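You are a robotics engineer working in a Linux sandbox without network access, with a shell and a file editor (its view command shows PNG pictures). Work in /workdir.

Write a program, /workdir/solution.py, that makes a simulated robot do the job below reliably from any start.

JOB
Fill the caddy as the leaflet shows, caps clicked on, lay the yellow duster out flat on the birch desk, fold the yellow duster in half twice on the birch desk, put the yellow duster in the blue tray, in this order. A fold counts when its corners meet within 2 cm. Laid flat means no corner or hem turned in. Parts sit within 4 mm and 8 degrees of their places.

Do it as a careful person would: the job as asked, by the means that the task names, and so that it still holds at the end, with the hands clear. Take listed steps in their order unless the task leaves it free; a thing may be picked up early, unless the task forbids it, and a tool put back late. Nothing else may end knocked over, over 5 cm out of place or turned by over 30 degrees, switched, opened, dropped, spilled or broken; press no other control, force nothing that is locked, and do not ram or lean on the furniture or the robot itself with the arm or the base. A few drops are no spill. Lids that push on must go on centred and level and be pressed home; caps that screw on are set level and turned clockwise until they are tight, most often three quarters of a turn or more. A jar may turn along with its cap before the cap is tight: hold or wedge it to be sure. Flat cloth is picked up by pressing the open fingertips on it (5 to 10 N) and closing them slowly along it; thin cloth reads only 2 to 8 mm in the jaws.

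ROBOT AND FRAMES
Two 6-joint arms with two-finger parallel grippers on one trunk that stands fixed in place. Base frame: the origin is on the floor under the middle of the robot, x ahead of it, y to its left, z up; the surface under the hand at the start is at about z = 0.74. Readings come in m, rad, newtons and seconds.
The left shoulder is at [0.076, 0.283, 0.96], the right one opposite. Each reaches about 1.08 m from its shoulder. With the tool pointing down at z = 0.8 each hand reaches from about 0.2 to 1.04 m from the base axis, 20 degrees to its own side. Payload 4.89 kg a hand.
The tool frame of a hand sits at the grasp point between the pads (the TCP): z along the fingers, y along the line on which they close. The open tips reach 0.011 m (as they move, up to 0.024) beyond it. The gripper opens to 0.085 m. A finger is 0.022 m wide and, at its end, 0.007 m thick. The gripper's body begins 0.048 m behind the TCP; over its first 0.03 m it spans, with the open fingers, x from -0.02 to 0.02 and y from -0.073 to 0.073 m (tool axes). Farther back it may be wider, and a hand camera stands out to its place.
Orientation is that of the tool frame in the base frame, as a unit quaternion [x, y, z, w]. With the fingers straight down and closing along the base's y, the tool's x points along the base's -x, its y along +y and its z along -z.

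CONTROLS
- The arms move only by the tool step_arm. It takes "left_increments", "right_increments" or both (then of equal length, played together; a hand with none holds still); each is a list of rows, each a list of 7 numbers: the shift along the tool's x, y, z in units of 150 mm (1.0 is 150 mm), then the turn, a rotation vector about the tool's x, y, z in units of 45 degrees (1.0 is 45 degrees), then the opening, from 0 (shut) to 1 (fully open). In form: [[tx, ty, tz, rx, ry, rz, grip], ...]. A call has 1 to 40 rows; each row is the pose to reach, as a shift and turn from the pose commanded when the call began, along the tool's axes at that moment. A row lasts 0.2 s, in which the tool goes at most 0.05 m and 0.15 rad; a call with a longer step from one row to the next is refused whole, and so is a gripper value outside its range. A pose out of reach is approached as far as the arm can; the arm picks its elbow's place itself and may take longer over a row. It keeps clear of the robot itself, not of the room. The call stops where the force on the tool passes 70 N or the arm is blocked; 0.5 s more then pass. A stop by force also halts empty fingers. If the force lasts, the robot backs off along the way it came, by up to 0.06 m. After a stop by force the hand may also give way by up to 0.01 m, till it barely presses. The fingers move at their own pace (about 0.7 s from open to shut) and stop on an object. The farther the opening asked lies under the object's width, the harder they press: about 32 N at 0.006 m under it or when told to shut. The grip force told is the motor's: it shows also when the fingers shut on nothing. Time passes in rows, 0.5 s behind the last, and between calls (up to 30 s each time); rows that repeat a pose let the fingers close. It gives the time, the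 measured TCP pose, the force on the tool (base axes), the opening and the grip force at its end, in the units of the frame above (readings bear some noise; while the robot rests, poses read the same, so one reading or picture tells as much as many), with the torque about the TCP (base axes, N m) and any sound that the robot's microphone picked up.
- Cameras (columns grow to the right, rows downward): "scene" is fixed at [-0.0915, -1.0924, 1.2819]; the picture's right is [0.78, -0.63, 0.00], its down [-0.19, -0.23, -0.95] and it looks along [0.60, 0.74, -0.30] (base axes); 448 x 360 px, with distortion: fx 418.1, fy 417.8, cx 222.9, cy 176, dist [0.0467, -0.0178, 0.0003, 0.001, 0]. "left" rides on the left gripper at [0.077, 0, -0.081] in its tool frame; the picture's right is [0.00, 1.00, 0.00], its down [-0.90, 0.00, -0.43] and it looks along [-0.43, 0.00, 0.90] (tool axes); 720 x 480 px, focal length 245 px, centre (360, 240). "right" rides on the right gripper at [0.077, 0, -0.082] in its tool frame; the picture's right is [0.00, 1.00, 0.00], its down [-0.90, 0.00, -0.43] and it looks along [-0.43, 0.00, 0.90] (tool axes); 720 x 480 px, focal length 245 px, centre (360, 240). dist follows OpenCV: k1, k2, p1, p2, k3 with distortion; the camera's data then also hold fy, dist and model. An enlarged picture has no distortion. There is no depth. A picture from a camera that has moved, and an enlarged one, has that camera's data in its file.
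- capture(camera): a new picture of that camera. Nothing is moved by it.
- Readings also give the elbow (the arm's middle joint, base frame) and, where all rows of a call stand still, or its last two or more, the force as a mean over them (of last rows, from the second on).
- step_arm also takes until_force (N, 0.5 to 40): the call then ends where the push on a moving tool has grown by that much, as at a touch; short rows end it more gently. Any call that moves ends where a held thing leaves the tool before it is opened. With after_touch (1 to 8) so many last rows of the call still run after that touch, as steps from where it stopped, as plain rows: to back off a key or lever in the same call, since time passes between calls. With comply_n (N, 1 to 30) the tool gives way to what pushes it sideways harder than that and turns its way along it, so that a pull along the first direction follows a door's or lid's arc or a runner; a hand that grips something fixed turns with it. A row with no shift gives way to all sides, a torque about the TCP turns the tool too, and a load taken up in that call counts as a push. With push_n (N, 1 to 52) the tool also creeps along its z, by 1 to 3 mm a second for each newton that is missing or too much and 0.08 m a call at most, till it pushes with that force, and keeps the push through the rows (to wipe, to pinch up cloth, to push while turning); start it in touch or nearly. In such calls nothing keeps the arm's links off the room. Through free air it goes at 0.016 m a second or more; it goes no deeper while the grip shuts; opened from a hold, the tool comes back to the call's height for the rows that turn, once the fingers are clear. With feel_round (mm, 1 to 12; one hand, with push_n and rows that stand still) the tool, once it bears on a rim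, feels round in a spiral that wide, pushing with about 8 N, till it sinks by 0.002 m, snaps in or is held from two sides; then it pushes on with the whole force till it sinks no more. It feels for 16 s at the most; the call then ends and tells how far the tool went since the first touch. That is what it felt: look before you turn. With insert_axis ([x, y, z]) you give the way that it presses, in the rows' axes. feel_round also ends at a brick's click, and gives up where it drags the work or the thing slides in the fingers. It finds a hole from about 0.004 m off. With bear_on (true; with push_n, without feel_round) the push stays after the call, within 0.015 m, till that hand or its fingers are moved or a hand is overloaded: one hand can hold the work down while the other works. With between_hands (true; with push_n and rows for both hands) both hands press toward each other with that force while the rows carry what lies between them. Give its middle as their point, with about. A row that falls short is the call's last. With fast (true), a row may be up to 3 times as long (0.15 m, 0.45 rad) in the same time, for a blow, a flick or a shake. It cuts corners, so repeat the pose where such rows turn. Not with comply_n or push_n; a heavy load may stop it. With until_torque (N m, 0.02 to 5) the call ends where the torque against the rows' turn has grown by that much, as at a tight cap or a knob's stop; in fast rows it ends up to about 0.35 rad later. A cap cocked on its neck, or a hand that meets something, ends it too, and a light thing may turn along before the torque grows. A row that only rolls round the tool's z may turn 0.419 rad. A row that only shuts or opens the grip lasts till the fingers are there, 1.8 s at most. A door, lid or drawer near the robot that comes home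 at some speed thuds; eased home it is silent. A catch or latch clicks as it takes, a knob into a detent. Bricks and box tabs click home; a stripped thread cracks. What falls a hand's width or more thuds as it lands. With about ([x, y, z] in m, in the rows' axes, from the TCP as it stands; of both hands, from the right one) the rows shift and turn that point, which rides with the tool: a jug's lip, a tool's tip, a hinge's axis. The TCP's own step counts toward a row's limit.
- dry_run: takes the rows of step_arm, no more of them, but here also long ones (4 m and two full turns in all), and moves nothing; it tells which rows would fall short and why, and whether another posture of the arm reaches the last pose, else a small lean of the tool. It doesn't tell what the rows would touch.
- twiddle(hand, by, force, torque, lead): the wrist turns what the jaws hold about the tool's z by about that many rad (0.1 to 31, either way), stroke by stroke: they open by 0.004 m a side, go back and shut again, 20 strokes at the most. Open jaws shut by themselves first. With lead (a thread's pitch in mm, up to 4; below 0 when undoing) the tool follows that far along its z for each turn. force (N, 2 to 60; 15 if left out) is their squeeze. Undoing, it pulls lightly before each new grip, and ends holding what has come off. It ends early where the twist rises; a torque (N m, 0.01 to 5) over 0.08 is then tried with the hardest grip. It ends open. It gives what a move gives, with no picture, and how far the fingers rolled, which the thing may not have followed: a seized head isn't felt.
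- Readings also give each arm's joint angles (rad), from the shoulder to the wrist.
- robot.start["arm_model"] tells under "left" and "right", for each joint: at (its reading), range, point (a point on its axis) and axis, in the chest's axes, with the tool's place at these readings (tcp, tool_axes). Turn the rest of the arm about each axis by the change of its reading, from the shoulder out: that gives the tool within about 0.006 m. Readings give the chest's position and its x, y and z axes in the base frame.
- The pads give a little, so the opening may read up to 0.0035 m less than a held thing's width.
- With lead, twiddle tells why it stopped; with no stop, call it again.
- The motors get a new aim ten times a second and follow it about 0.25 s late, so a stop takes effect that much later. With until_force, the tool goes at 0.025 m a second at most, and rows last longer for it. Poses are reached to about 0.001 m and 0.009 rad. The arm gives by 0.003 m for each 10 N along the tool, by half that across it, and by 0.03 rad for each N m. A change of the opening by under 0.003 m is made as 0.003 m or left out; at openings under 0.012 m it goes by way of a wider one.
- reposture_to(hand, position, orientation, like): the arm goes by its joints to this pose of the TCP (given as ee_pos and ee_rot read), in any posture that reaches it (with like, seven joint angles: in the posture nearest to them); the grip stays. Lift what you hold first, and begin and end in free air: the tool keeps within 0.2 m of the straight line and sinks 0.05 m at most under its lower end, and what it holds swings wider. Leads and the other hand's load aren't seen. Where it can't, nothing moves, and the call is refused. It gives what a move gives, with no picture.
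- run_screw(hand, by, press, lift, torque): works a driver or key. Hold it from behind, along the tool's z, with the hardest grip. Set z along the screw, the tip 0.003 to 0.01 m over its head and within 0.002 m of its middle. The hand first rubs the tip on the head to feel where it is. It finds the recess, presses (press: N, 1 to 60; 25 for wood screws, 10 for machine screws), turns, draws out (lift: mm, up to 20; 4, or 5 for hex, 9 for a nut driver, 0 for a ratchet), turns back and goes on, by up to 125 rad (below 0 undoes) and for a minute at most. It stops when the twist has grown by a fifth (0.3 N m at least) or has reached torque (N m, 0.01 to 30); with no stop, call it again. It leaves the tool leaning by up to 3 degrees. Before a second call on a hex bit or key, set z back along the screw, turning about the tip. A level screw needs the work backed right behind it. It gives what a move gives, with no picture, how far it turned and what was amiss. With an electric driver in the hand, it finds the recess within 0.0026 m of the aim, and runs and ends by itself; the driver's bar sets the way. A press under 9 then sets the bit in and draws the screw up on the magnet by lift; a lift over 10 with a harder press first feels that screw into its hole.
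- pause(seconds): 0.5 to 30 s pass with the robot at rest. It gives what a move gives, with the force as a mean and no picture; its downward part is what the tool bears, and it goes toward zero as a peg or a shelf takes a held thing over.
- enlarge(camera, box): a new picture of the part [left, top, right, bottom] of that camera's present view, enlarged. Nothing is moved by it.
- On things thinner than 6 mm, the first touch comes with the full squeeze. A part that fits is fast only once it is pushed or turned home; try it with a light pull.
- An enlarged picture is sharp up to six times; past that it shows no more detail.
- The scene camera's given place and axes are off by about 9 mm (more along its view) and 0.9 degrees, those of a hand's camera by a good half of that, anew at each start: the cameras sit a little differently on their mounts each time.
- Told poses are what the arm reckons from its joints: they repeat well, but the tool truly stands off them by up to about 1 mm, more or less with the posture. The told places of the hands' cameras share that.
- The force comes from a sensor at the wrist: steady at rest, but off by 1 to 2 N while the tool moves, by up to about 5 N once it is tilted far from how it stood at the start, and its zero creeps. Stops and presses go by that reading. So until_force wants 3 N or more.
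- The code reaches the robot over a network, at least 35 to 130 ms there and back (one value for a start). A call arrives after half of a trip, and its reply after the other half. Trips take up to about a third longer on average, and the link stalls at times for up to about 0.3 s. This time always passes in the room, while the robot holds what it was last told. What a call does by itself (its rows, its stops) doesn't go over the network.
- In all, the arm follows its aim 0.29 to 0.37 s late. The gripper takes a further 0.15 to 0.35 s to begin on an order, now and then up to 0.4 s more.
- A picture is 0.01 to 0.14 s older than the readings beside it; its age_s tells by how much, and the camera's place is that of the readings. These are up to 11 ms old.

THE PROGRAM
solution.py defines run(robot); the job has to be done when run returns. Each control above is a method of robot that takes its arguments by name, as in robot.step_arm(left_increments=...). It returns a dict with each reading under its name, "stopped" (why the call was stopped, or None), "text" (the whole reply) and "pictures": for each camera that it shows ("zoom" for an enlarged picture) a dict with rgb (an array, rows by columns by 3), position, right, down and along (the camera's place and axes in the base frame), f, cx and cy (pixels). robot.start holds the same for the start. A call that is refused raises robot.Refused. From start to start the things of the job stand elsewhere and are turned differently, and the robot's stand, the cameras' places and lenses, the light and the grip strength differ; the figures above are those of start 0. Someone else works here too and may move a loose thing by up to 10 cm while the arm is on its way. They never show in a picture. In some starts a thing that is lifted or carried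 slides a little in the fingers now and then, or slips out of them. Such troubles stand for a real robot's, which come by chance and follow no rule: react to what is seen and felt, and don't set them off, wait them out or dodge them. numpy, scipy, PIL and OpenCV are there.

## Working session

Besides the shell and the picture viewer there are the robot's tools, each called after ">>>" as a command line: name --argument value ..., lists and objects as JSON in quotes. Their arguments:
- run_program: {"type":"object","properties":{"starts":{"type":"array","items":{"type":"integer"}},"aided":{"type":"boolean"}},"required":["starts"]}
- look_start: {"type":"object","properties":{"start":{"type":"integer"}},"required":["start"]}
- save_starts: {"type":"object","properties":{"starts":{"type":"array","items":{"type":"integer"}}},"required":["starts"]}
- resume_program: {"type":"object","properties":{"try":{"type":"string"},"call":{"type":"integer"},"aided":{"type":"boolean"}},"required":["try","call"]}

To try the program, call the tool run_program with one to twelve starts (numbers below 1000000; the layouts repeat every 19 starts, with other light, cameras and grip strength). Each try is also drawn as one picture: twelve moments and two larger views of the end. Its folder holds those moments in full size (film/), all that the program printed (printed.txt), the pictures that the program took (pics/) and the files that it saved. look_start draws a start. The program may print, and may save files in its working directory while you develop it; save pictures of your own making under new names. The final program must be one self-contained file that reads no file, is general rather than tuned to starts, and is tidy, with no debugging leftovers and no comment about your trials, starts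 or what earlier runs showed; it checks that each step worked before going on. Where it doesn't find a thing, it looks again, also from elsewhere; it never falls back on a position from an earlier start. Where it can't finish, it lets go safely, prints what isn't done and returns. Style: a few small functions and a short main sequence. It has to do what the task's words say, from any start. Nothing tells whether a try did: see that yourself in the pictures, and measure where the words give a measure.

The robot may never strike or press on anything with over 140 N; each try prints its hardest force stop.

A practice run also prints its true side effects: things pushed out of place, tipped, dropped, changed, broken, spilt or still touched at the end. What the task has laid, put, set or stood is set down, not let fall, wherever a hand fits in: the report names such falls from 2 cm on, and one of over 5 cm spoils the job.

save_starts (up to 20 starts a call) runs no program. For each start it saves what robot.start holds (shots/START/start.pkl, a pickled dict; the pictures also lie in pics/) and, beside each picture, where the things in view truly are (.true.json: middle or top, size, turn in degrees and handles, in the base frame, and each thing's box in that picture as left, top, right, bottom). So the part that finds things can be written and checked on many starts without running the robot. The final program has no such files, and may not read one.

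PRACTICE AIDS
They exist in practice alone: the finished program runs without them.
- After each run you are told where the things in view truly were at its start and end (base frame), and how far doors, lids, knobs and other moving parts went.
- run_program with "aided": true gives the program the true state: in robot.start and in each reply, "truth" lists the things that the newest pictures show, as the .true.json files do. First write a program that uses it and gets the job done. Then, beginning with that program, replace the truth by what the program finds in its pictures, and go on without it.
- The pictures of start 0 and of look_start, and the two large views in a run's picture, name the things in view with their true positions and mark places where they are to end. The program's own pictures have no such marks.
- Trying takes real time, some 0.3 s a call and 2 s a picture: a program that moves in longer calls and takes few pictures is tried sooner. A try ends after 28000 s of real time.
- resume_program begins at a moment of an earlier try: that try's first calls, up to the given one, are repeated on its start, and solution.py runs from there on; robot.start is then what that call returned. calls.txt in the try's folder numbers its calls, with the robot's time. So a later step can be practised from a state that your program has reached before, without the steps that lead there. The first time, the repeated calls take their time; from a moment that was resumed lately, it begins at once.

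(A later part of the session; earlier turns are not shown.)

```bash
cd /workdir; cat src/d_arms.py src/e_survey.py
```

```text
# ---------------------------------------------------------------- the arms

JAW = 0.085
SIDES = {"left": 1, "right": -1}
FINGERS_DOWN = Rotation.from_quat([0, 1, 0, 0])


def pose(place, yaw=0.0, gap=JAW, lean=(0.0, 0.0)):
    """A hand's place, lean (a level rotation vector), yaw and opening. At yaw 0 the camera is on the robot's side."""
    return np.r_[place[:3], lean[:2], yaw, gap].astype(float)


def but(old, shift=(0, 0, 0), z=None, gap=None):
    new = old + np.r_[shift, np.zeros(4)]
    new[Z], new[GAP] = new[Z] if z is None else z, new[GAP] if gap is None else gap
    return new


def attitude(hand_pose):
    return Rotation.from_rotvec(np.r_[hand_pose[3:5], 0]) * Rotation.from_rotvec(UP * hand_pose[YAW]) * FINGERS_DOWN


def pose_of(place, turn, gap):
    down = turn.apply(UP)
    lean = unit(np.cross(-UP, down)) * np.arccos(np.clip(-down[2], -1, 1))
    return pose(place, (Rotation.from_rotvec(-lean) * turn * FINGERS_DOWN.inv()).as_rotvec()[2], gap, lean)


def reaches(hand, hand_pose):
    """Whether the wrist stays within the arm's length and the last joint within its range."""
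    wrist = hand_pose[:3] - 0.242 * attitude(hand_pose).apply(UP) - (0.06, 0.42 * SIDES[hand], 0.96)
    out = np.sqrt(max(norm(wrist[:2]) ** 2 - 0.127 ** 2, 0))
    swing = heading(wrist) + SIDES[hand] * np.arctan2(0.127, out)
    return np.hypot(out, wrist[2] + 0.1) < 0.9 and np.hypot(out - 0.1, wrist[2] + 0.1) < 0.795 and abs(hand_pose[YAW] - swing) < 2.95


def fingertip(gap):
    """How far the fingertips reach beyond the TCP."""
    return 0.024 - 0.013 * (gap / JAW) ** 2


def hand_shape(gap):
    """Balls (x, y, z and radius, in the tool's frame) that cover the fingers, the gripper's body and its camera."""
    tip, inner = fingertip(gap), gap / 2
    finger = [(x, inner + 0.004, z, 0.004) for x in (-0.007, 0, 0.007) for z in np.arange(tip - 0.004, -0.016, -0.006)]
    finger += [(x, inner + 0.01, tip - 0.042, 0.01) for x in (-0.005, 0.005)] + [(0, inner + 0.016, tip - 0.06, 0.017)]
    finger += [(0, y, -0.068, 0.02) for y in (0.012, 0.032, 0.053)]
    body = [(0, 0, z, 0.045) for z in (-0.122, -0.16, -0.2, -0.25)] + [(0.05, 0, -0.11, 0.025), (0.083, 0, -0.097, 0.03)]
    return np.vstack([finger, np.multiply(finger, (1, -1, 1, 1)), body])


def clearance(hand_pose, things):
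    """The least distance from the hand to the things."""
    balls = hand_shape(hand_pose[GAP])
    centres = hand_pose[:3] + attitude(hand_pose).apply(balls[:, :3])
    return min([(thing.distance(centres) - balls[:, 3]).min() for thing in things], default=1.0)


class Arms:
    """Moves the hands along poses given in the base frame."""

    def __init__(self, robot):
        self.robot, self.now, self.snapped = robot, robot.start, False
        if 'left_ee_pos' not in self.now: self.now = robot.pause(seconds=0.5)  # dev
        self.aim = {hand: self.read(hand) for hand in SIDES}

    def read(self, hand):
        return pose_of(self.now[hand + "_ee_pos"], Rotation.from_quat(self.now[hand + "_ee_rot"]), self.now[hand + "_opening"])

    def force(self, hand):
        return np.array(self.now[hand + "_contact_force"])

    def paths(self, ways, step):
        """The ways of the hands, cut into steps that a row allows."""
        ways = {hand: np.vstack([self.aim[hand], way]) for hand, way in ways.items()}
        legs = np.array([np.diff(way, axis=0) for way in ways.values()])
        counts = np.maximum(norm(legs[..., :3]) / step, (norm(legs[..., 3:5]) + abs(legs[..., YAW])) / 0.145).max(0).astype(int) + 1
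        marks = np.concatenate([k + np.arange(1, count + 1) / count for k, count in enumerate(counts)])
        return {hand: np.c_[np.transpose([np.interp(marks, np.arange(len(way)), column) for column in way.T[:GAP]]),
                            way[np.ceil(marks - 1e-9).astype(int), GAP]] for hand, way in ways.items()}

    def rows(self, paths):
        rows = {}
        for hand, path in paths.items():
            start, back = self.aim[hand][:3], attitude(self.aim[hand]).inv()
            rows[hand + "_increments"] = [np.r_[back.apply(p[:3] - start) / 0.15, (back * attitude(p)).as_rotvec() / (np.pi / 4),
                                                np.clip(p[GAP] / JAW, 0, 1)].tolist() for p in path]
        return rows

    def move(self, step=0.045, **options):
        """Follow the poses listed for `left` and `right`. False where the move was stopped or fell short."""
        paths = self.paths({hand: options.pop(hand) for hand in SIDES if hand in options}, step)
        while left_over := min(map(len, paths.values())):
            turned = np.max([norm(p[:, 3:5] - self.aim[h][3:5]) + abs(p[:, YAW] - self.aim[h][YAW]) for h, p in paths.items()], axis=0)
            count = min(40, left_over, np.r_[turned > 2.9, True].argmax())
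            self.now = self.robot.step_arm(**self.rows({hand: path[:count] for hand, path in paths.items()}), **options)
            arrived, self.snapped = not self.now["stopped"], self.snapped or "heard: snap" in self.now["text"]
            for hand, path in paths.items():
                wanted, reached = path[count - 1], but(self.read(hand), gap=path[count - 1][GAP])
                reached[YAW] = wanted[YAW] + wrap(reached[YAW] - wanted[YAW])
                off = max(norm((reached - wanted)[:3]), 0.13 * norm((reached - wanted)[3:]))
                note(self, hand, count, wanted, reached)  # dev
                pressing = norm(self.force(hand)) > 6 and not self.now["stopped"] and "push_n" not in options
                self.aim[hand] = wanted if pressing else reached if off > 0.0015 else (wanted + reached) / 2
                arrived = arrived and ("push_n" in options or off < 0.015)
            if not arrived:
                return False
            paths = {hand: path[count:] for hand, path in paths.items()}
        return True

    def look(self, box=None):
        reply = self.robot.enlarge(camera="left", box=[int(v) for v in box]) if box else self.robot.capture(camera="left")
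        TRUTH[:] = reply.get('truth', TRUTH)  # dev
        return View(reply["pictures"]["zoom" if box else "left"], self.read("left")[:3], attitude(self.read("left")))

    def look_at(self, point, size):
        """An enlarged picture that shows `size` metres round the point."""
        x, y, z = attitude(self.aim["left"]).inv().apply(point - self.aim["left"][:3]) - CAMERA
        depth = max(0.9 * z - 0.43 * x, 0.05)
        half = np.clip(245 * size / 2 / depth, 40, 240) * np.array([1.5, 1])
        middle = np.clip((360, 240) + 245 * np.array([y, -0.9 * x - 0.43 * z]) / depth, half, (720, 480) - half)
        return self.look([*(middle - half), *(middle + half)])


# ---------------------------------------------------------------- filling the caddy

WIDE = [150, 0, 570, 280]


def park(arms, y=-0.4):
    arms.move(right=[but(arms.aim["right"], z=max(arms.aim["right"][Z], 0.85)), pose((0.5, y, 1.05))])


def circle(arms, middle, turn=0.0):
    """Three views from high up, of the desk round `middle`."""
    views = []
    for yaw in (1.4 + turn, turn, turn - 1.4):
        place = np.r_[middle[:2], 1.11] - 0.05 * towards(yaw)
        arms.move(left=[but(arms.aim["left"], z=max(arms.aim["left"][Z], 0.95)), pose(place, yaw)])
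        views.append(arms.look(WIDE))
    return views


def meet_caddy(arms):
    """Learn the desk's colour, find the caddy and, on it, how the camera sits on the hand."""
    for middle in ((0.62, 0.35), (0.62, 0.15), (0.6, 0.55), (0.66, 0.35)):
        arms.move(left=[pose((*middle, 1.12))])
        view = arms.look([120, 0, 600, 320])
        desk = view.colours_at(np.c_[RANDOM.uniform((0.47, 0.0), (0.85, 0.55), (3000, 2)), np.full(3000, DESK)])
        View.birch = np.median(desk[(desk[:, 0] > 1.05 * desk[:, 2]) & (desk[:, 2] > 0.5 * desk[:, 1])], axis=0)
        caddy = find_caddy(view, (0.02, 0.02, 0.02, 0, 0, 0.2))
        if caddy:
            views = []
            for z, yaw in ((1.04, 1.3), (0.92, 1.6), (0.92, 0.0), (0.92, -1.6), (1.04, -1.3)):
                arms.move(left=[pose((*caddy.middle[:2], z), yaw)] * 2)
                views.append(arms.look_at(caddy.middle, 0.21))
            if caddy := calibrate(views):
                return caddy
    raise Trouble("the caddy wasn't found")


def explain(views, things):
    for view in views:
        for thing in things:
            if isinstance(thing, Caddy):
                view.explain(thing.hull(0.006), ("dark", "brown"))
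            else:
                view.explain(thing.hull(0.002), {*thing.solid.paints, "dark"} - {None})


def survey(arms, bench, attempt=0):
    """Find all parts that are not yet in the caddy; each attempt looks from elsewhere."""
    views = bench.views = circle(arms, ((0.59, 0.41), (0.57, 0.3), (0.6, 0.52), (0.66, 0.4))[attempt], 0.4 * (attempt % 2))
    bench.loose.clear()
    explain(views, bench.things())
    for solid in (BLOWER, MISTER, TUBE, BRUSH, BLUE_CAP, GREEN_CAP):
        if solid not in bench.placed and (part := find_part(solid, views, bench.things())):
            bench.loose[solid] = part
            explain(views, [part])
            compare('survey', part)  # dev
```

```bash
cd /workdir; cat src/f_caddy.py
```

```text
BOARD = DESK + 0.006
FLOOR = DESK + 0.005
CARRY = 0.88
GRIPS = {MISTER: 0.058, TUBE: 0.055, BRUSH: 0.058, BLOWER: 0.055, BLUE_CAP: 0.017, GREEN_CAP: 0.014}
SEATS = {BLUE_CAP: (MISTER, 0.082, 0.094), GREEN_CAP: (TUBE, 0.072, 0.081)}
ORDER = MISTER, TUBE, BLUE_CAP, GREEN_CAP, BRUSH, BLOWER
SPINS = np.linspace(-np.pi, np.pi, 36, endpoint=False)


@dataclass
class Bench:
    """Where the caddy and its parts were last seen."""
    caddy: Caddy
    loose: dict
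    placed: dict
    views: list

    def things(self, *but_for):
        return [self.caddy] + [part for solid, part in {**self.loose, **self.placed}.items() if solid not in but_for]


@dataclass
class Fingers:
    """The fingers, as something that hides what lies behind it."""
    hand_pose: np.ndarray

    def holds(self, points):
        x, y, z = np.moveaxis((points - self.hand_pose[:3]) @ attitude(self.hand_pose).as_matrix(), -1, 0)
        return (abs(x) < 0.014) & (abs(y) > self.hand_pose[GAP] / 2 - 0.002) & (z < 0.026)


def tipping(start, end):
    """The least rotation that takes one direction to the other."""
    normal = np.cross(start, end) + (1e-9, 0, 0)
    return Rotation.from_rotvec(unit(normal) * np.arctan2(norm(normal), start @ end))


def holding(held, foot, axis, spin, gap):
    """The hand's pose at which a part, given in the tool's frame, has this foot and axis."""
    turn = tipping(UP, axis) * Rotation.from_rotvec(UP * spin) * tipping(FINGERS_DOWN.apply(held.axis), UP) * FINGERS_DOWN
    return pose_of(foot - turn.apply(held.foot), turn, gap)


def carried(hand_pose, held):
    return Part(held.solid, hand_pose[:3] + attitude(hand_pose).apply(held.foot), attitude(hand_pose).apply(held.axis))


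def in_hand(hand_pose, part):
    back = attitude(hand_pose).inv()
    return Part(part.solid, back.apply(part.foot - hand_pose[:3]), back.apply(part.axis))


def backed(hand_pose, by):
    return but(hand_pose, -by * attitude(hand_pose).apply(UP))


def lifted(hand_pose, z):
    return but(hand_pose, z=max(hand_pose[Z], z))


def room(hand_pose, things, ground):
    """How clear the hand is, up to 12 mm, of the things and the ground, here and on its way in."""
    if norm(hand_pose[3:5]) > 1.0 or not reaches("left", hand_pose) or not reaches("left", but(hand_pose, z=0.96)):
        return -1.0
    balls = hand_shape(hand_pose[GAP])
    above = (hand_pose[Z] + attitude(hand_pose).apply(balls[:, :3])[:, Z] - balls[:, 3]).min() - ground
    return min(0.012, 3 * (above - 0.001), *(clearance(backed(hand_pose, by), things) for by in (0, 0.03, 0.06)))


def plan_grasp(part, things):
    """The best pose to take a part at, such that the hand can then hold it upright or, if it stands on its head, level."""
    solid, ground, options = part.solid, max(part.hull()[:, Z].min(), DESK), []
    gap = 2 * solid.radii.max() + 0.016
    level = GRIPS[solid] if part.tilt < 2.2 else solid.length - GRIPS[solid]
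    leans = (0.0, 0.3, 0.55) if part.tilt < 0.5 else (0.4, 0.65, 0.9) if part.tilt < 2.2 else (2.25, 2.45)
    for lean in {*leans, *np.negative(leans)}:
        for depth in (0.012, 0.018) if part.tilt > 0.5 else (0.012,):
            axis = np.array([np.sin(lean), 0, -np.cos(lean)])
            held = Part(solid, depth * UP - level * axis, axis)
            for spin in SPINS:
                grasp = holding(held, part.foot, part.axis, spin, gap)
                uneven = abs(attitude(grasp).apply([0, 1, 0])[Z])
                if uneven < 0.3:
                    cost = 0.01 * abs(lean) + 0.004 * norm(grasp[3:5]) + 0.01 * uneven + 0.3 * depth + 0.0005 * abs(grasp[YAW])
                    options.append((room(grasp, things, ground) - cost, grasp))
    worth, grasp = max(options, key=lambda option: option[0])
    log('grasp', solid.name, round(worth, 4), r3(grasp), round(room(grasp, things, ground), 4))  # dev
    return grasp if room(grasp, things, ground) > 0 else None


def plan_spin(held, foot, things, liked):
    """The spin about the upright at which the hand has most room to set the held part's foot there, and that room."""
    gap = 2 * held.solid.radii.max() + 0.012
    worths = [room(holding(held, foot, UP, spin, gap), things, DESK) - 0.002 * abs(wrap(spin - liked)) for spin in SPINS]
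    return SPINS[np.argmax(worths)], max(worths)


def settled(part, views, others):
    """A part that is nearly upright stands on the desk or on the board."""
    if part.tilt > 0.13:
        return part
    foot = np.r_[part.middle[:2], BOARD if part.foot[Z] > DESK + 0.003 else DESK]
    return refine(Part(part.solid, foot, UP), views, others, (0.01, 0.01, 0, 0, 0, 0), (3, 2, 1))[0]


def walk_round(arms, middle, z, size):
    """Three views of what lies at `middle`, from all round."""
    views = []
    for yaw in np.array([2.0, 0, -2.0]) * (1 if arms.aim["left"][YAW] > 0 else -1):
        arms.move(left=[lifted(arms.aim["left"], z), pose(np.r_[middle[:2], z] - 0.02 * towards(yaw), yaw)])
        views.append(arms.look_at(middle, size))
    return views


def look_closely(arms, bench, solid):
    """Look at a loose part from near by. Where it isn't there, search the desk again."""
    for attempt in range(5):
        if expected := bench.loose.get(solid):
            views = walk_round(arms, expected.middle, 0.92, 0.2)
            explain(views, bench.things(solid))
            if part := find_part(solid, views, bench.things(solid), expected):
                compare('close', part); keep(views, solid, bench)  # dev
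                bench.loose[solid] = settled(part, views, bench.things(solid))
                compare('settled', bench.loose[solid])  # dev
                return bench.loose[solid]
        survey(arms, bench, attempt % 4)
    raise Trouble(f"the {solid.name} wasn't found")


def take(arms, bench, part):
    """Grasp a part and lift it. Gives it in the tool's frame, or None."""
    solid, grasp = part.solid, plan_grasp(part, bench.things(part.solid))
    if grasp is None:
        raise Trouble(f"there is no room to take the {solid.name}")
    over = backed(grasp, solid.length - GRIPS[solid] + 0.045)
    arms.move(left=[lifted(arms.aim["left"], 0.92), lifted(over, 0.92), over, over])
    seen, rating = rated(part, [arms.look_at(part.middle, 0.15)], bench.things(solid), reaches=(2, 1))
    log('still', round(rating, 2), r3((seen.middle - part.middle) * 1e3, 1))  # dev
    if rating < 0.7:
        return None
    if not arms.move(left=[grasp], step=0.005, until_force=5):
        arms.move(left=[backed(arms.aim["left"], 0.004)])
    here = arms.aim["left"]
    if norm(here[:3] - grasp[:3]) < 0.009:
        arms.move(left=[but(here, gap=2 * solid.radius(GRIPS[solid]) + 0.004), but(here, gap=0.0), but(here, gap=0.0)])
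        held = in_hand(arms.read("left"), part)
        if grips(arms, solid):
            arms.move(left=[but(here, 0.03 * UP, gap=0.0)], step=0.012)
            del bench.loose[solid]
            return Part(solid, held.foot * (1, 0, 1), unit(held.axis * (1, 0, 1)))
    arms.move(left=[but(here, gap=grasp[GAP]), but(here, gap=grasp[GAP]), over])
    return None


def grips(arms, solid):
    return arms.now["left_opening"] > 0.8 * solid.radius(GRIPS[solid])


def carry(arms, held, goal):
    """Carry the held part to high over the goal. False if it was lost on the way."""
    start = arms.aim["left"]
    height = max(p[Z] + CARRY - carried(p, held).hull()[:, Z].min() for p in (start, goal))
    arms.move(left=[lifted(start, height), lifted(goal, height), lifted(goal, height)], step=0.035)
    return grips(arms, held.solid)


def lower(arms, goal, early):
    """Sink to the goal, the last part slowly and only till a touch. Gives the height that is left."""
    arms.move(left=[but(goal, early * UP)] * 2, step=0.02)
    arms.move(left=[but(goal, -0.004 * UP)], step=0.003, until_force=4)
    return arms.read("left")[Z] - goal[Z]


def release(arms, solid):
    eased = but(arms.aim["left"], z=arms.read("left")[Z] + 0.0005)
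    opened = but(eased, gap=2 * solid.radii.max() + 0.012)
    away = backed(opened, solid.length - GRIPS[solid] + 0.03)
    arms.move(left=[eased, eased, opened, opened, away, lifted(away, 0.92)], step=0.03)


def free_spot(bench, held):
    """A bare place on the desk where the held part can be stood, and the hand's pose for it."""
    spots = np.stack(np.meshgrid(np.arange(0.5, 0.76, 0.02), np.arange(0.1, 0.7, 0.02), [DESK]), -1).reshape(-1, 3)
    ring = spots[:, None] + np.array([0.035 * towards(angle) for angle in SPINS[::4]] + [np.zeros(3)])
    bare = np.max([view.shows("birch", ring) for view in bench.views], axis=0).min(1) == 1
    distances = np.min([thing.distance(spots + 0.02 * UP) for thing in bench.things()], axis=0)
    worths = np.minimum(distances, 0.1) - 0.1 * norm(spots - bench.caddy.middle) - ~bare
    for foot in spots[np.argsort(-worths)[:10]]:
        spin, worth = plan_spin(held, foot, bench.things(), 0.0)
        if worth > 0:
            break
    return holding(held, foot, UP, spin, 0.0)


def stand_up(arms, bench, held):
    """Stand the held part on the desk. One that is held on its head is laid on its side."""
    flank = np.cross(held.axis, (0, -np.sign(held.axis[X]), 0))
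    goal = free_spot(bench, held if held.axis[Z] < 0 else Part(held.solid, held.middle - flank * held.solid.radii.max(), flank))
    log('spot', r3(goal))  # dev
    if carry(arms, held, goal):
        lower(arms, but(goal, -0.004 * UP), 0.03)
        bench.loose[held.solid] = carried(arms.aim["left"], held)
        release(arms, held.solid)


def home(bench, solid):
    """Where the part's foot belongs, and how deep that is under the rim that it has to pass."""
    if solid in SEATS:
        owner, seat, rim = SEATS[solid]
        return bench.placed[owner].at(seat), rim - seat
    return np.r_[bench.caddy.at(HOLES[solid][0])[:2], FLOOR], CADDY_TOP - FLOOR


def track_caddy(bench, views, hiding=()):
    """Fit the caddy anew; what stands in it goes with it."""
    old, others = bench.caddy, [*bench.placed.values(), *bench.loose.values(), *hiding]
    new, met = refine(old, views, others, (0.01, 0.01, 0, 0, 0, 0.1), (5, 4, 3, 2, 1.2, 0.8))
    compare(f'tracked {met:.2f}', new)  # dev
    if met < 0.5:
        new = find_caddy(views[-1], (0.02, 0.02, 0, 0, 0, 0.2), hiding) or old
    turn = Rotation.from_rotvec(UP * (new.yaw - old.yaw))
    if norm(new.hull() - old.hull()).max() > 0.002:
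        bench.placed = {s: Part(s, new.middle + turn.apply(p.foot - old.middle), turn.apply(p.axis)) for s, p in bench.placed.items()}
    bench.caddy = new


def fit_in(arms, bench, held):
    """Put the held part into its hole or, if it is a cap, press it on till it snaps. False if it is still in the hand."""
    solid = held.solid
    spin, _ = plan_spin(held, home(bench, solid)[0], bench.things(), bench.caddy.yaw + np.pi)
    if not carry(arms, held, holding(held, home(bench, solid)[0], UP, spin, 0.0)):
        return True
    here = arms.read("left")
    track_caddy(bench, [view := arms.look_at(bench.caddy.middle, 0.3)], [Fingers(here), carried(here, held)])
    compare('reckoned', carried(here, held)); picture(view, 'hover', [bench.caddy, carried(here, held)], [Fingers(here)])  # dev
    foot, depth = home(bench, solid)
    goal = holding(held, foot, UP, spin, 0.0)
    arms.move(left=[lifted(goal, here[Z])])
    arms.snapped = False
    short = lower(arms, goal, depth + 0.02)
    log('SHORT', solid.name, round(1000 * short, 1))  # dev
    if short > depth - 0.002 and not arms.snapped:
        arms.move(left=[arms.aim["left"]] * 3, push_n=10, feel_round=4, insert_axis=attitude(goal).inv().apply(-UP).tolist())
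        log('SHORT', solid.name, round(1000 * (arms.read('left')[Z] - goal[Z]), 1))  # dev
        if arms.read("left")[Z] - goal[Z] > short - 0.003 and not arms.snapped:
            return False
    for deeper in (0.009, 0.015):
        if solid in CAPS and not arms.snapped:
            arms.move(left=[but(arms.aim["left"], z=goal[Z] - deeper)], step=0.002, until_force=30)
            log('SHORT', solid.name, round(1000 * (arms.read('left')[Z] - goal[Z]), 1), arms.force('left'))  # dev
    bench.placed[solid] = Part(solid, foot, UP)
    release(arms, solid)
    return True


def check_caddy(arms, bench):
    """Look at the caddy from all round. What doesn't sit in its place counts as loose again."""
    views = walk_round(arms, bench.caddy.middle + 0.04 * UP, 0.95, 0.22)
    track_caddy(bench, views)
    capped = [SEATS[cap][0] for cap in CAPS if cap in bench.placed]
    for solid in [solid for solid in ORDER if solid in bench.placed and solid not in capped]:
        part, rating = rated(bench.placed.pop(solid), views, bench.things(), slack=(0.004,) * 3 + (0.05,) * 3)
        foot = home(bench, solid)[0]
        compare(f'placed {rating:.2f} {r3((part.foot - foot) * 1e3, 1)}', part)  # dev
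        if rating > 0.6 and norm(part.foot - foot) < 0.005 and part.tilt < 0.15:
            bench.placed[solid] = Part(solid, part.foot + part.axis * (foot[Z] - part.foot[Z]), part.axis)
        else:
            bench.loose[solid] = part
    picture(views[1], 'check', bench.things())  # dev


def fill_caddy(arms, bench):
    for attempt in range(14):
        in_the_way = [solid for solid, part in bench.loose.items() if bench.caddy.distance(part.hull()).min() < 0.01]
        waiting = [solid for solid in ORDER if solid not in bench.placed]
        if not waiting:
            return
        part = look_closely(arms, bench, (in_the_way + waiting)[0])
        if held := take(arms, bench, part):
            if part.tilt > 0.5 or part.solid is not waiting[0] or not fit_in(arms, bench, held):
                stand_up(arms, bench, held)
            if part.tilt < 0.5 or in_the_way:
                check_caddy(arms, bench)
    raise Trouble("the caddy couldn't be filled")
```

```bash
cd /workdir; cat src/c_models.py
```

```text
# ---------------------------------------------------------------- the things, and finding them

class Solid:
    """A round part. Its profile lists (height, radius, colour above) in mm from the foot up."""

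    def __init__(self, name, key, profile):
        self.name, self.key = name, key
        self.heights, self.radii = np.array([ring[:2] for ring in profile]).T / 1000
        self.paints = [ring[2] for ring in profile]
        self.length = self.heights[-1]
        corners = np.vstack([(0, 0), np.c_[self.heights, self.radii], (self.length, 0)])
        patches = []
        for paint, low, high in zip([self.paints[0], *self.paints[:-1], self.paints[-2]], corners, corners[1:]):
            count = int(norm(high - low) / 0.007) + 1
            for height, radius in low + np.outer((np.arange(count) + 0.5) / count, high - low):
                turns = np.linspace(0, 2 * np.pi, int(radius * 700) + 3, endpoint=False) + height * 99
                rise, flare = (high - low) * radius * 2 * np.pi / count / len(turns)
                patches += [(towards(a) * radius + UP * height, towards(a) * rise - UP * flare, paint) for a in turns]
        self.spots, self.facings, self.spot_paints = map(np.array, zip(*patches))

    def skin(self, feet, axes, grown=0.0):
        """For each place: points all over the surface, their outward area vectors and their colours."""
        side = unit(np.cross(axes, [0.9, 0.43, 0.07]))
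        frames = np.stack([side, np.cross(axes, side), axes], 1)
        return feet[:, None] + (self.spots + unit(self.facings) * grown) @ frames, self.facings @ frames, self.spot_paints

    def radius(self, height):
        return np.interp(height, self.heights, self.radii, left=-1, right=-1)


@dataclass
class Part:
    solid: Solid
    foot: np.ndarray
    axis: np.ndarray

    @property
    def tilt(self):
        return np.arccos(np.clip(self.axis[2], -1, 1))

    @property
    def middle(self):
        return self.at(self.solid.length / 2)

    def at(self, height):
        return self.foot + np.multiply.outer(height, self.axis)

    def nudged(self, change):
        """Shifted by change[:3] and turned about its middle by the rotation vector change[3:]."""
        axis = Rotation.from_rotvec(change[3:]).apply(self.axis)
        return Part(self.solid, self.middle + change[:3] - axis * self.solid.length / 2, axis)

    def hull(self, grown=0.0):
        return self.solid.skin(self.foot[None], self.axis[None], grown)[0][0]

    def holds(self, points):
        height = (points - self.foot) @ self.axis
        return norm(points - self.at(height)) < self.solid.radius(height) - 0.0003

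    def distance(self, points):
        height = (points - self.foot) @ self.axis
        levels = np.linspace(0, self.solid.length, 24)
        beside = np.maximum(norm(points - self.at(height))[:, None] - self.solid.radius(levels), 0)
        return np.hypot(beside, height[:, None] - levels).min(1)

    def outline(self, eye):
        """Points on its rims and flanks with their directions, in 3D."""
        solid, rise = self.solid, (eye - self.foot) @ self.axis
        front = unit(eye - self.at(rise))
        side, away = np.cross(self.axis, front), norm(eye - self.at(rise))
        spokes = lambda turn: np.outer(np.cos(turn), front) + np.outer(np.sin(turn), side)
        slopes = np.r_[1e3, np.diff(solid.radii) / np.diff(solid.heights), -1e3]
        grazing = lambda level, slope: (solid.radius(level) + slope * (rise - level)) / max(away, 1e-6)
        points, directions = [], []
        for k, (height, radius) in enumerate(zip(solid.heights, solid.radii)):
            turn = np.linspace(0, 2 * np.pi, int(radius * 2000) + 4, endpoint=False)
            if solid.paints[k] == solid.paints[k - 1]:
                turn = turn[(np.cos(turn) > grazing(height, slopes[k])) != (np.cos(turn) > grazing(height, slopes[k + 1]))]
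            points.append(self.at(height) + radius * spokes(turn))
            directions.append(spokes(turn + np.pi / 2))
            levels = np.arange(solid.heights[k - 1] + 0.001, height - 0.0005, 0.002)
            levels = levels[abs(grazing(levels, slopes[k])) < 1]
            for sign in (-1, 1):
                out = spokes(sign * np.arccos(grazing(levels, slopes[k])))
                points.append(self.at(levels) + solid.radius(levels)[:, None] * out)
                directions.append(self.axis + slopes[k] * out)
        return np.vstack(points), np.vstack(directions)


MISTER = Solid("mister bottle", "blue", [
    (0, 18.4, "white"), (36, 18.5, "blue"), (72.5, 18.5, "white"), (77, 18.4, "white"), (82, 15, "white"), (82.1, 10, "white"),
    (94, 10, "white"), (94.1, 6, "white"), (106, 6, None)])
TUBE = Solid("swab tube", "green", [
    (0, 13.4, None), (37.5, 13.5, "green"), (68, 13.5, None), (72, 13.4, "white"), (72.1, 11.5, "white"), (81, 11.5, "white"),
    (81.1, 8.5, None), (89, 8, None)])
BRUSH = Solid("brush", "brown", [
    (0, 6.8, None), (24, 6.8, "brown"), (68, 6.8, None), (81, 6.8, "dark"), (103, 9, "dark"), (112, 7, None)])
BLOWER = Solid("air blower", "red", [
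    (0, 15, "dark"), (28, 15, "red"), (38, 21, "red"), (55, 23.5, "red"), (72, 19.5, "red"), (86, 8, "dark"), (86.1, 6, "dark"),
    (118, 2, None)])
BLUE_CAP = Solid("mister cap", "blue", [(0, 13, "blue"), (28, 13, None)])
GREEN_CAP = Solid("tube cap", "green", [(0, 14.5, "green"), (22, 14.5, None)])
CAPS = BLUE_CAP, GREEN_CAP
SOLIDS = MISTER, TUBE, BRUSH, BLOWER, *CAPS

CADDY_HALF, CADDY_TOP = np.array([0.098, 0.0298]), DESK + 0.034
ON_DESK = (0.02, 0.02, 0, 0, 0, 0.2)
HOLES = {MISTER: (-0.066, 0.020), TUBE: (-0.014, 0.015), BRUSH: (0.026, 0.00825), BLOWER: (0.070, 0.017)}


@dataclass
class Caddy:
    middle: np.ndarray
    yaw: float

    def at(self, along, across=0.0):
        return self.middle + np.multiply.outer(along, towards(self.yaw)) + np.multiply.outer(across, towards(self.yaw + np.pi / 2))

    def nudged(self, change):
        return Caddy(self.middle + change[:3], self.yaw + change[5])

    def hull(self, grown=0.0):
        top = self.at((CADDY_HALF[0] + grown) * np.array([1, 1, -1, -1]), (CADDY_HALF[1] + grown) * np.array([1, -1, 1, -1]))
        return np.vstack([top, top - UP * (CADDY_TOP - DESK)])

    def beyond(self, points):
        """How far the points lie beyond its ends, its sides and its top."""
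        offset = (points - self.middle) @ np.array([towards(self.yaw), towards(self.yaw + np.pi / 2), UP]).T
        return np.concatenate([abs(offset[..., :2]) - CADDY_HALF, offset[..., 2:]], -1)

    def holds(self, points):
        return (self.beyond(points) < (0, 0, -0.0005)).all(-1)

    def distance(self, points):
        return norm(np.maximum(self.beyond(points), 0))

    def outline(self, eye):
        long, short, turn = np.linspace(-0.95, 0.95, 30), np.linspace(-0.85, 0.85, 12), np.linspace(0, 6.02, 24)
        lines = [lambda t, s=s: self.at((long + t) * CADDY_HALF[0], s * CADDY_HALF[1]) for s in (-1, 1)]
        lines += [lambda t, s=s: self.at(s * CADDY_HALF[0], (short + t) * CADDY_HALF[1]) for s in (-1, 1)]
        lines += [lambda t, x=x, r=r: self.at(x + r * np.cos(turn + t), r * np.sin(turn + t)) for x, r in HOLES.values()]
        points, further = (np.vstack([line(t) for line in lines]) for t in (0, 0.01))
        return points, unit(further - points)


def sighted(thing, view, others, reach):
    """The thing's unhidden outline points, each with the edge found for it in the view."""
    points, directions = thing.outline(view.eye)
    rays = points[:, None] + unit(view.eye - points)[:, None] * np.geomspace(0.001, 0.12, 32)[:, None]
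    pixels = view.project(points)
    clear = ~np.any([o.holds(rays).any(1) for o in (thing, *others)], axis=0)
    clear &= ((pixels > 0) & (pixels < view.rgb.shape[1::-1])).all(1)
    if not clear.any():
        return None
    points, pixels = points[clear], pixels[clear]
    normals = unit(view.project(points + directions[clear] * 1e-4) - pixels) @ [[0, 1], [-1, 0]]
    span = max(reach * view.f / ((points.mean(0) - view.eye) @ view.axes[2]), 2.5)
    found, clarity = view.edges(pixels, normals, span)
    return view, points, found, normals * 4 / span, clarity


def refine(thing, views, others=(), slack=(0.01,) * 3 + (0.2,) * 3, reaches=(4, 4, 3, 2, 1.5, 1)):
    """Fit the thing's outline to the edges in the views. Gives it with the share of the outline that was met."""
    slack, so_far = np.array(slack), np.zeros(6)
    for reach in np.array(reaches) / 1000:
        sights = [s for view in views if (s := sighted(thing, view, others, reach))]
        if not sights:
            return thing, 0.0
        pivot = thing.middle

        def misfit(step):
            shift, turn = (step * slack)[:3], Rotation.from_rotvec((step * slack)[3:])
            gaps = [((view.project(pivot + shift + turn.apply(points - pivot)) - found) * normals).sum(1) * clarity
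                    for view, points, found, normals, clarity in sights]
            return np.concatenate(gaps + [so_far + step])

        step = least_squares(misfit, np.zeros(6), loss="cauchy", max_nfev=8).x
        clarity = np.concatenate([sight[4] for sight in sights])
        met = clarity * (abs(misfit(step)[:-6]) < 1.5 * clarity)
        thing, so_far = thing.nudged(step * slack), so_far + step
    return thing, met.mean()


def climb(score, guesses, spread):
    """The best of the guesses after some rounds of keeping the good ones and scattering about them."""
    for shrink in (1, 1, 0.7, 0.5, 0.35, 0.2):
        best = guesses[np.argsort(-score(guesses))[:25]]
        guesses = np.vstack([best, np.repeat(best, 24, 0) + RANDOM.normal(size=(600, len(spread))) * spread * shrink])
    return guesses[score(guesses).argmax()]


def coloured_spots(views, colour, low, high):
    """Places within the left hand's reach that pixels of this colour may lie at."""
    spots = []
    for view in views:
        pixels = np.argwhere(view.mask(colour)[::2, ::2] == 1)[:, ::-1] * 2.0
        spots.append(view.on_plane(pixels, RANDOM.uniform(low, high, len(pixels))))
    spots = np.vstack(spots)
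    spots = spots[(spots[:, 0] > 0.35) & (spots[:, 0] < 0.93) & (spots[:, 1] > 0.05) & (spots[:, 1] < 0.8)]
    return RANDOM.choice(spots, 2500) if len(spots) else None


def find_caddy(view, slack, others=()):
    """Search a view for the caddy. Its holes tell its ends apart."""
    inner = np.array([(x, y) for x in np.linspace(-0.094, 0.094, 12) for y in (-0.026, 0, 0.026)])
    outer = np.array([(x, y) for x in np.linspace(-0.09, 0.09, 8) for y in (-0.036, 0.036)] + [(-0.104, 0), (0.104, 0)] * 3)

    def score(guesses):
        cos, sin = np.cos(guesses[:, 2:]), np.sin(guesses[:, 2:])
        grid = lambda p: np.dstack([guesses[:, :1] + cos * p[:, 0] - sin * p[:, 1], guesses[:, 1:2] + sin * p[:, 0] + cos * p[:, 1],
                                    np.full((len(guesses), len(p)), CADDY_TOP)])
        return ((view.shows("dark", grid(inner)) - view.shows("birch", grid(inner))).mean(1)
                + view.shows("birch", grid(outer)).mean(1))

    spots = coloured_spots([view], "dark", CADDY_TOP, CADDY_TOP)
    if spots is None:
        return None
    guess = climb(score, np.c_[spots[:, :2], RANDOM.uniform(0, np.pi, len(spots))], np.array([0.006, 0.006, 0.08]))
    fits = [refine(Caddy(np.r_[guess[:2], CADDY_TOP], yaw), [view], others, slack, (12, 10, 8, 6, 4, 3, 2, 1.2))
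            for yaw in (guess[2], guess[2] - np.pi)]
    log('caddy', [round(f[1], 2) for f in fits])  # dev
    caddy, met = max(fits, key=lambda fit: fit[1])
    return caddy if met > 0.6 else None


def calibrate(views):
    """Find the camera's mount error from several views of the caddy. Gives the caddy, or None if they disagree."""
    found = [(view, caddy) for view in views if (caddy := find_caddy(view, (0.02, 0.02, 0.02, 0, 0, 0.2)))]
    if len(found) < 3:
        return None
    seen, first = [(view, view.project(caddy.hull()[:4])) for view, caddy in found], found[0][1]

    def misfit(guess):
        View.mount, points = guess[:6], Caddy(np.r_[guess[6:8], CADDY_TOP], guess[8]).hull()[:4]
        gaps = [(view.project(points) - pixels).ravel() / view.f / 0.001 for view, pixels in seen]
        return np.concatenate(gaps + [guess[:6] / (0.005, 0.005, 0.008, 0.008, 0.008, 0.008)])

    guess = least_squares(misfit, np.r_[View.mount, first.middle[:2], first.yaw], loss="soft_l1", x_scale=0.01).x
    log('calibrate', len(found), np.round(guess * 1e3, 1), np.round(np.percentile(abs(misfit(guess)), [50, 90, 100]), 2))  # dev
    if np.percentile(abs(misfit(guess)), 90) > 3:
        View.mount = np.zeros(6)
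        return None
    return Caddy(np.r_[guess[6:8], CADDY_TOP], guess[8])


def likeness(solid, feet, axes, views):
    """For each place, from -1 to 1: how far the solid's seen surface has the right colours, and its surroundings others."""
    points, facings, paints = solid.skin(feet, axes)
    total, seen = 0, 0
    for view in views:
        areas = np.maximum(facings @ unit(view.eye - feet)[..., None], 0)[..., 0]
        side = unit(np.cross(axes, view.eye - feet))[:, None]
        for paint in sorted({*paints} - {None}):
            here = paints == paint
            area, levels = areas[:, here] * (2 if paint == solid.key else 1), np.unique(solid.spots[here, 2].round(2))
            spine, reach = feet[:, None] + axes[:, None] * levels[:, None], side * (solid.radii.max() + 0.005)
            spill = np.mean([view.shows(paint, spine + k * reach) for k in (-1, 1)], axis=(0, 2))
            total += (area * (2 * view.shows(paint, points[:, here]) - 1 - spill[:, None])).sum(1)
            seen += area.sum(1)
    return total / seen


def find_part(solid, views, others, expected=None):
    """Search the views for a part that rests on the desk or the board in any attitude, and fit it."""
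    key = solid.paints.index(solid.key)
    key_level = solid.heights[key:key + 2].mean()

    def placed(guesses):
        axes = Rotation.from_rotvec(np.c_[guesses[:, 2:], np.zeros(len(guesses))]).apply(UP)
        depth = (solid.radii * norm(axes[:, :2])[:, None] - (solid.heights - key_level) * axes[:, 2:]).max(1)
        return np.c_[guesses[:, :2], DESK + 0.003 + depth] - axes * key_level, axes

    spots = coloured_spots(views, solid.key, DESK + 0.01, DESK + 0.01 + key_level)
    if spots is None:
        return None
    starts = []
    for most in (0.0, 0.5, 1.7):
        guesses = np.c_[spots[:, :2], RANDOM.uniform(-most, most, (len(spots), 2))]
        starts.append(climb(lambda g: likeness(solid, *placed(g), views), guesses, np.array([0.004, 0.004, 0.1 * most, 0.1 * most])))
    lying = [towards(angle)[:2] * np.pi / 2 for angle in np.arange(0, 3, 0.52)] if solid in CAPS else [-starts[-1][2:]]
    starts += [np.r_[starts[-1][:2], tipped] for tipped in lying]
    parts = [Part(solid, foot, axis) for foot, axis in zip(*placed(np.array(starts)))] + [expected] * bool(expected)
    fits = [rated(part, views, others) for part in parts]
    part, rating = max(fits, key=lambda fit: fit[1])
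    log('find', solid.name, [(round(f[1], 2), round(np.degrees(f[0].tilt))) for f in fits])  # dev
    if rating < 0.8:
        return None
    return mouth_down(part, views) if solid in CAPS else part


def rated(part, views, others, **options):
    """The part fitted to the views, and how well its outline and its colours then agree with them (2 at best)."""
    part, met = refine(part, views, others, **options)
    return part, met + likeness(part.solid, part.foot[None], part.axis[None], views)[0]


def mouth_down(cap, views):
    """The cap with its foot at its open end, which looks darker than the closed one."""
    def brightness(cap):
        view = max(views, key=lambda view: unit(cap.foot - view.eye) @ cap.axis)
        (points,), (facings,), _ = cap.solid.skin(cap.foot[None], cap.axis[None])
        facings, sight = unit(facings), unit(view.eye - cap.foot)
        end, side = norm(points - cap.foot) < 0.008, (abs(facings @ cap.axis) < 0.1) & (facings @ sight > 0.1)
        if -sight @ cap.axis < 0.15 or not side.any():
            return 0.65
        return view.colours_at(points[end]).mean() / view.colours_at(points[side]).mean() / (0.85 - 0.6 * cap.axis[Z])

    log('mouth', r3([brightness(cap), brightness(Part(cap.solid, cap.at(cap.solid.length), -cap.axis))], 2))  # dev
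    return min(cap, Part(cap.solid, cap.at(cap.solid.length), -cap.axis), key=brightness)
```

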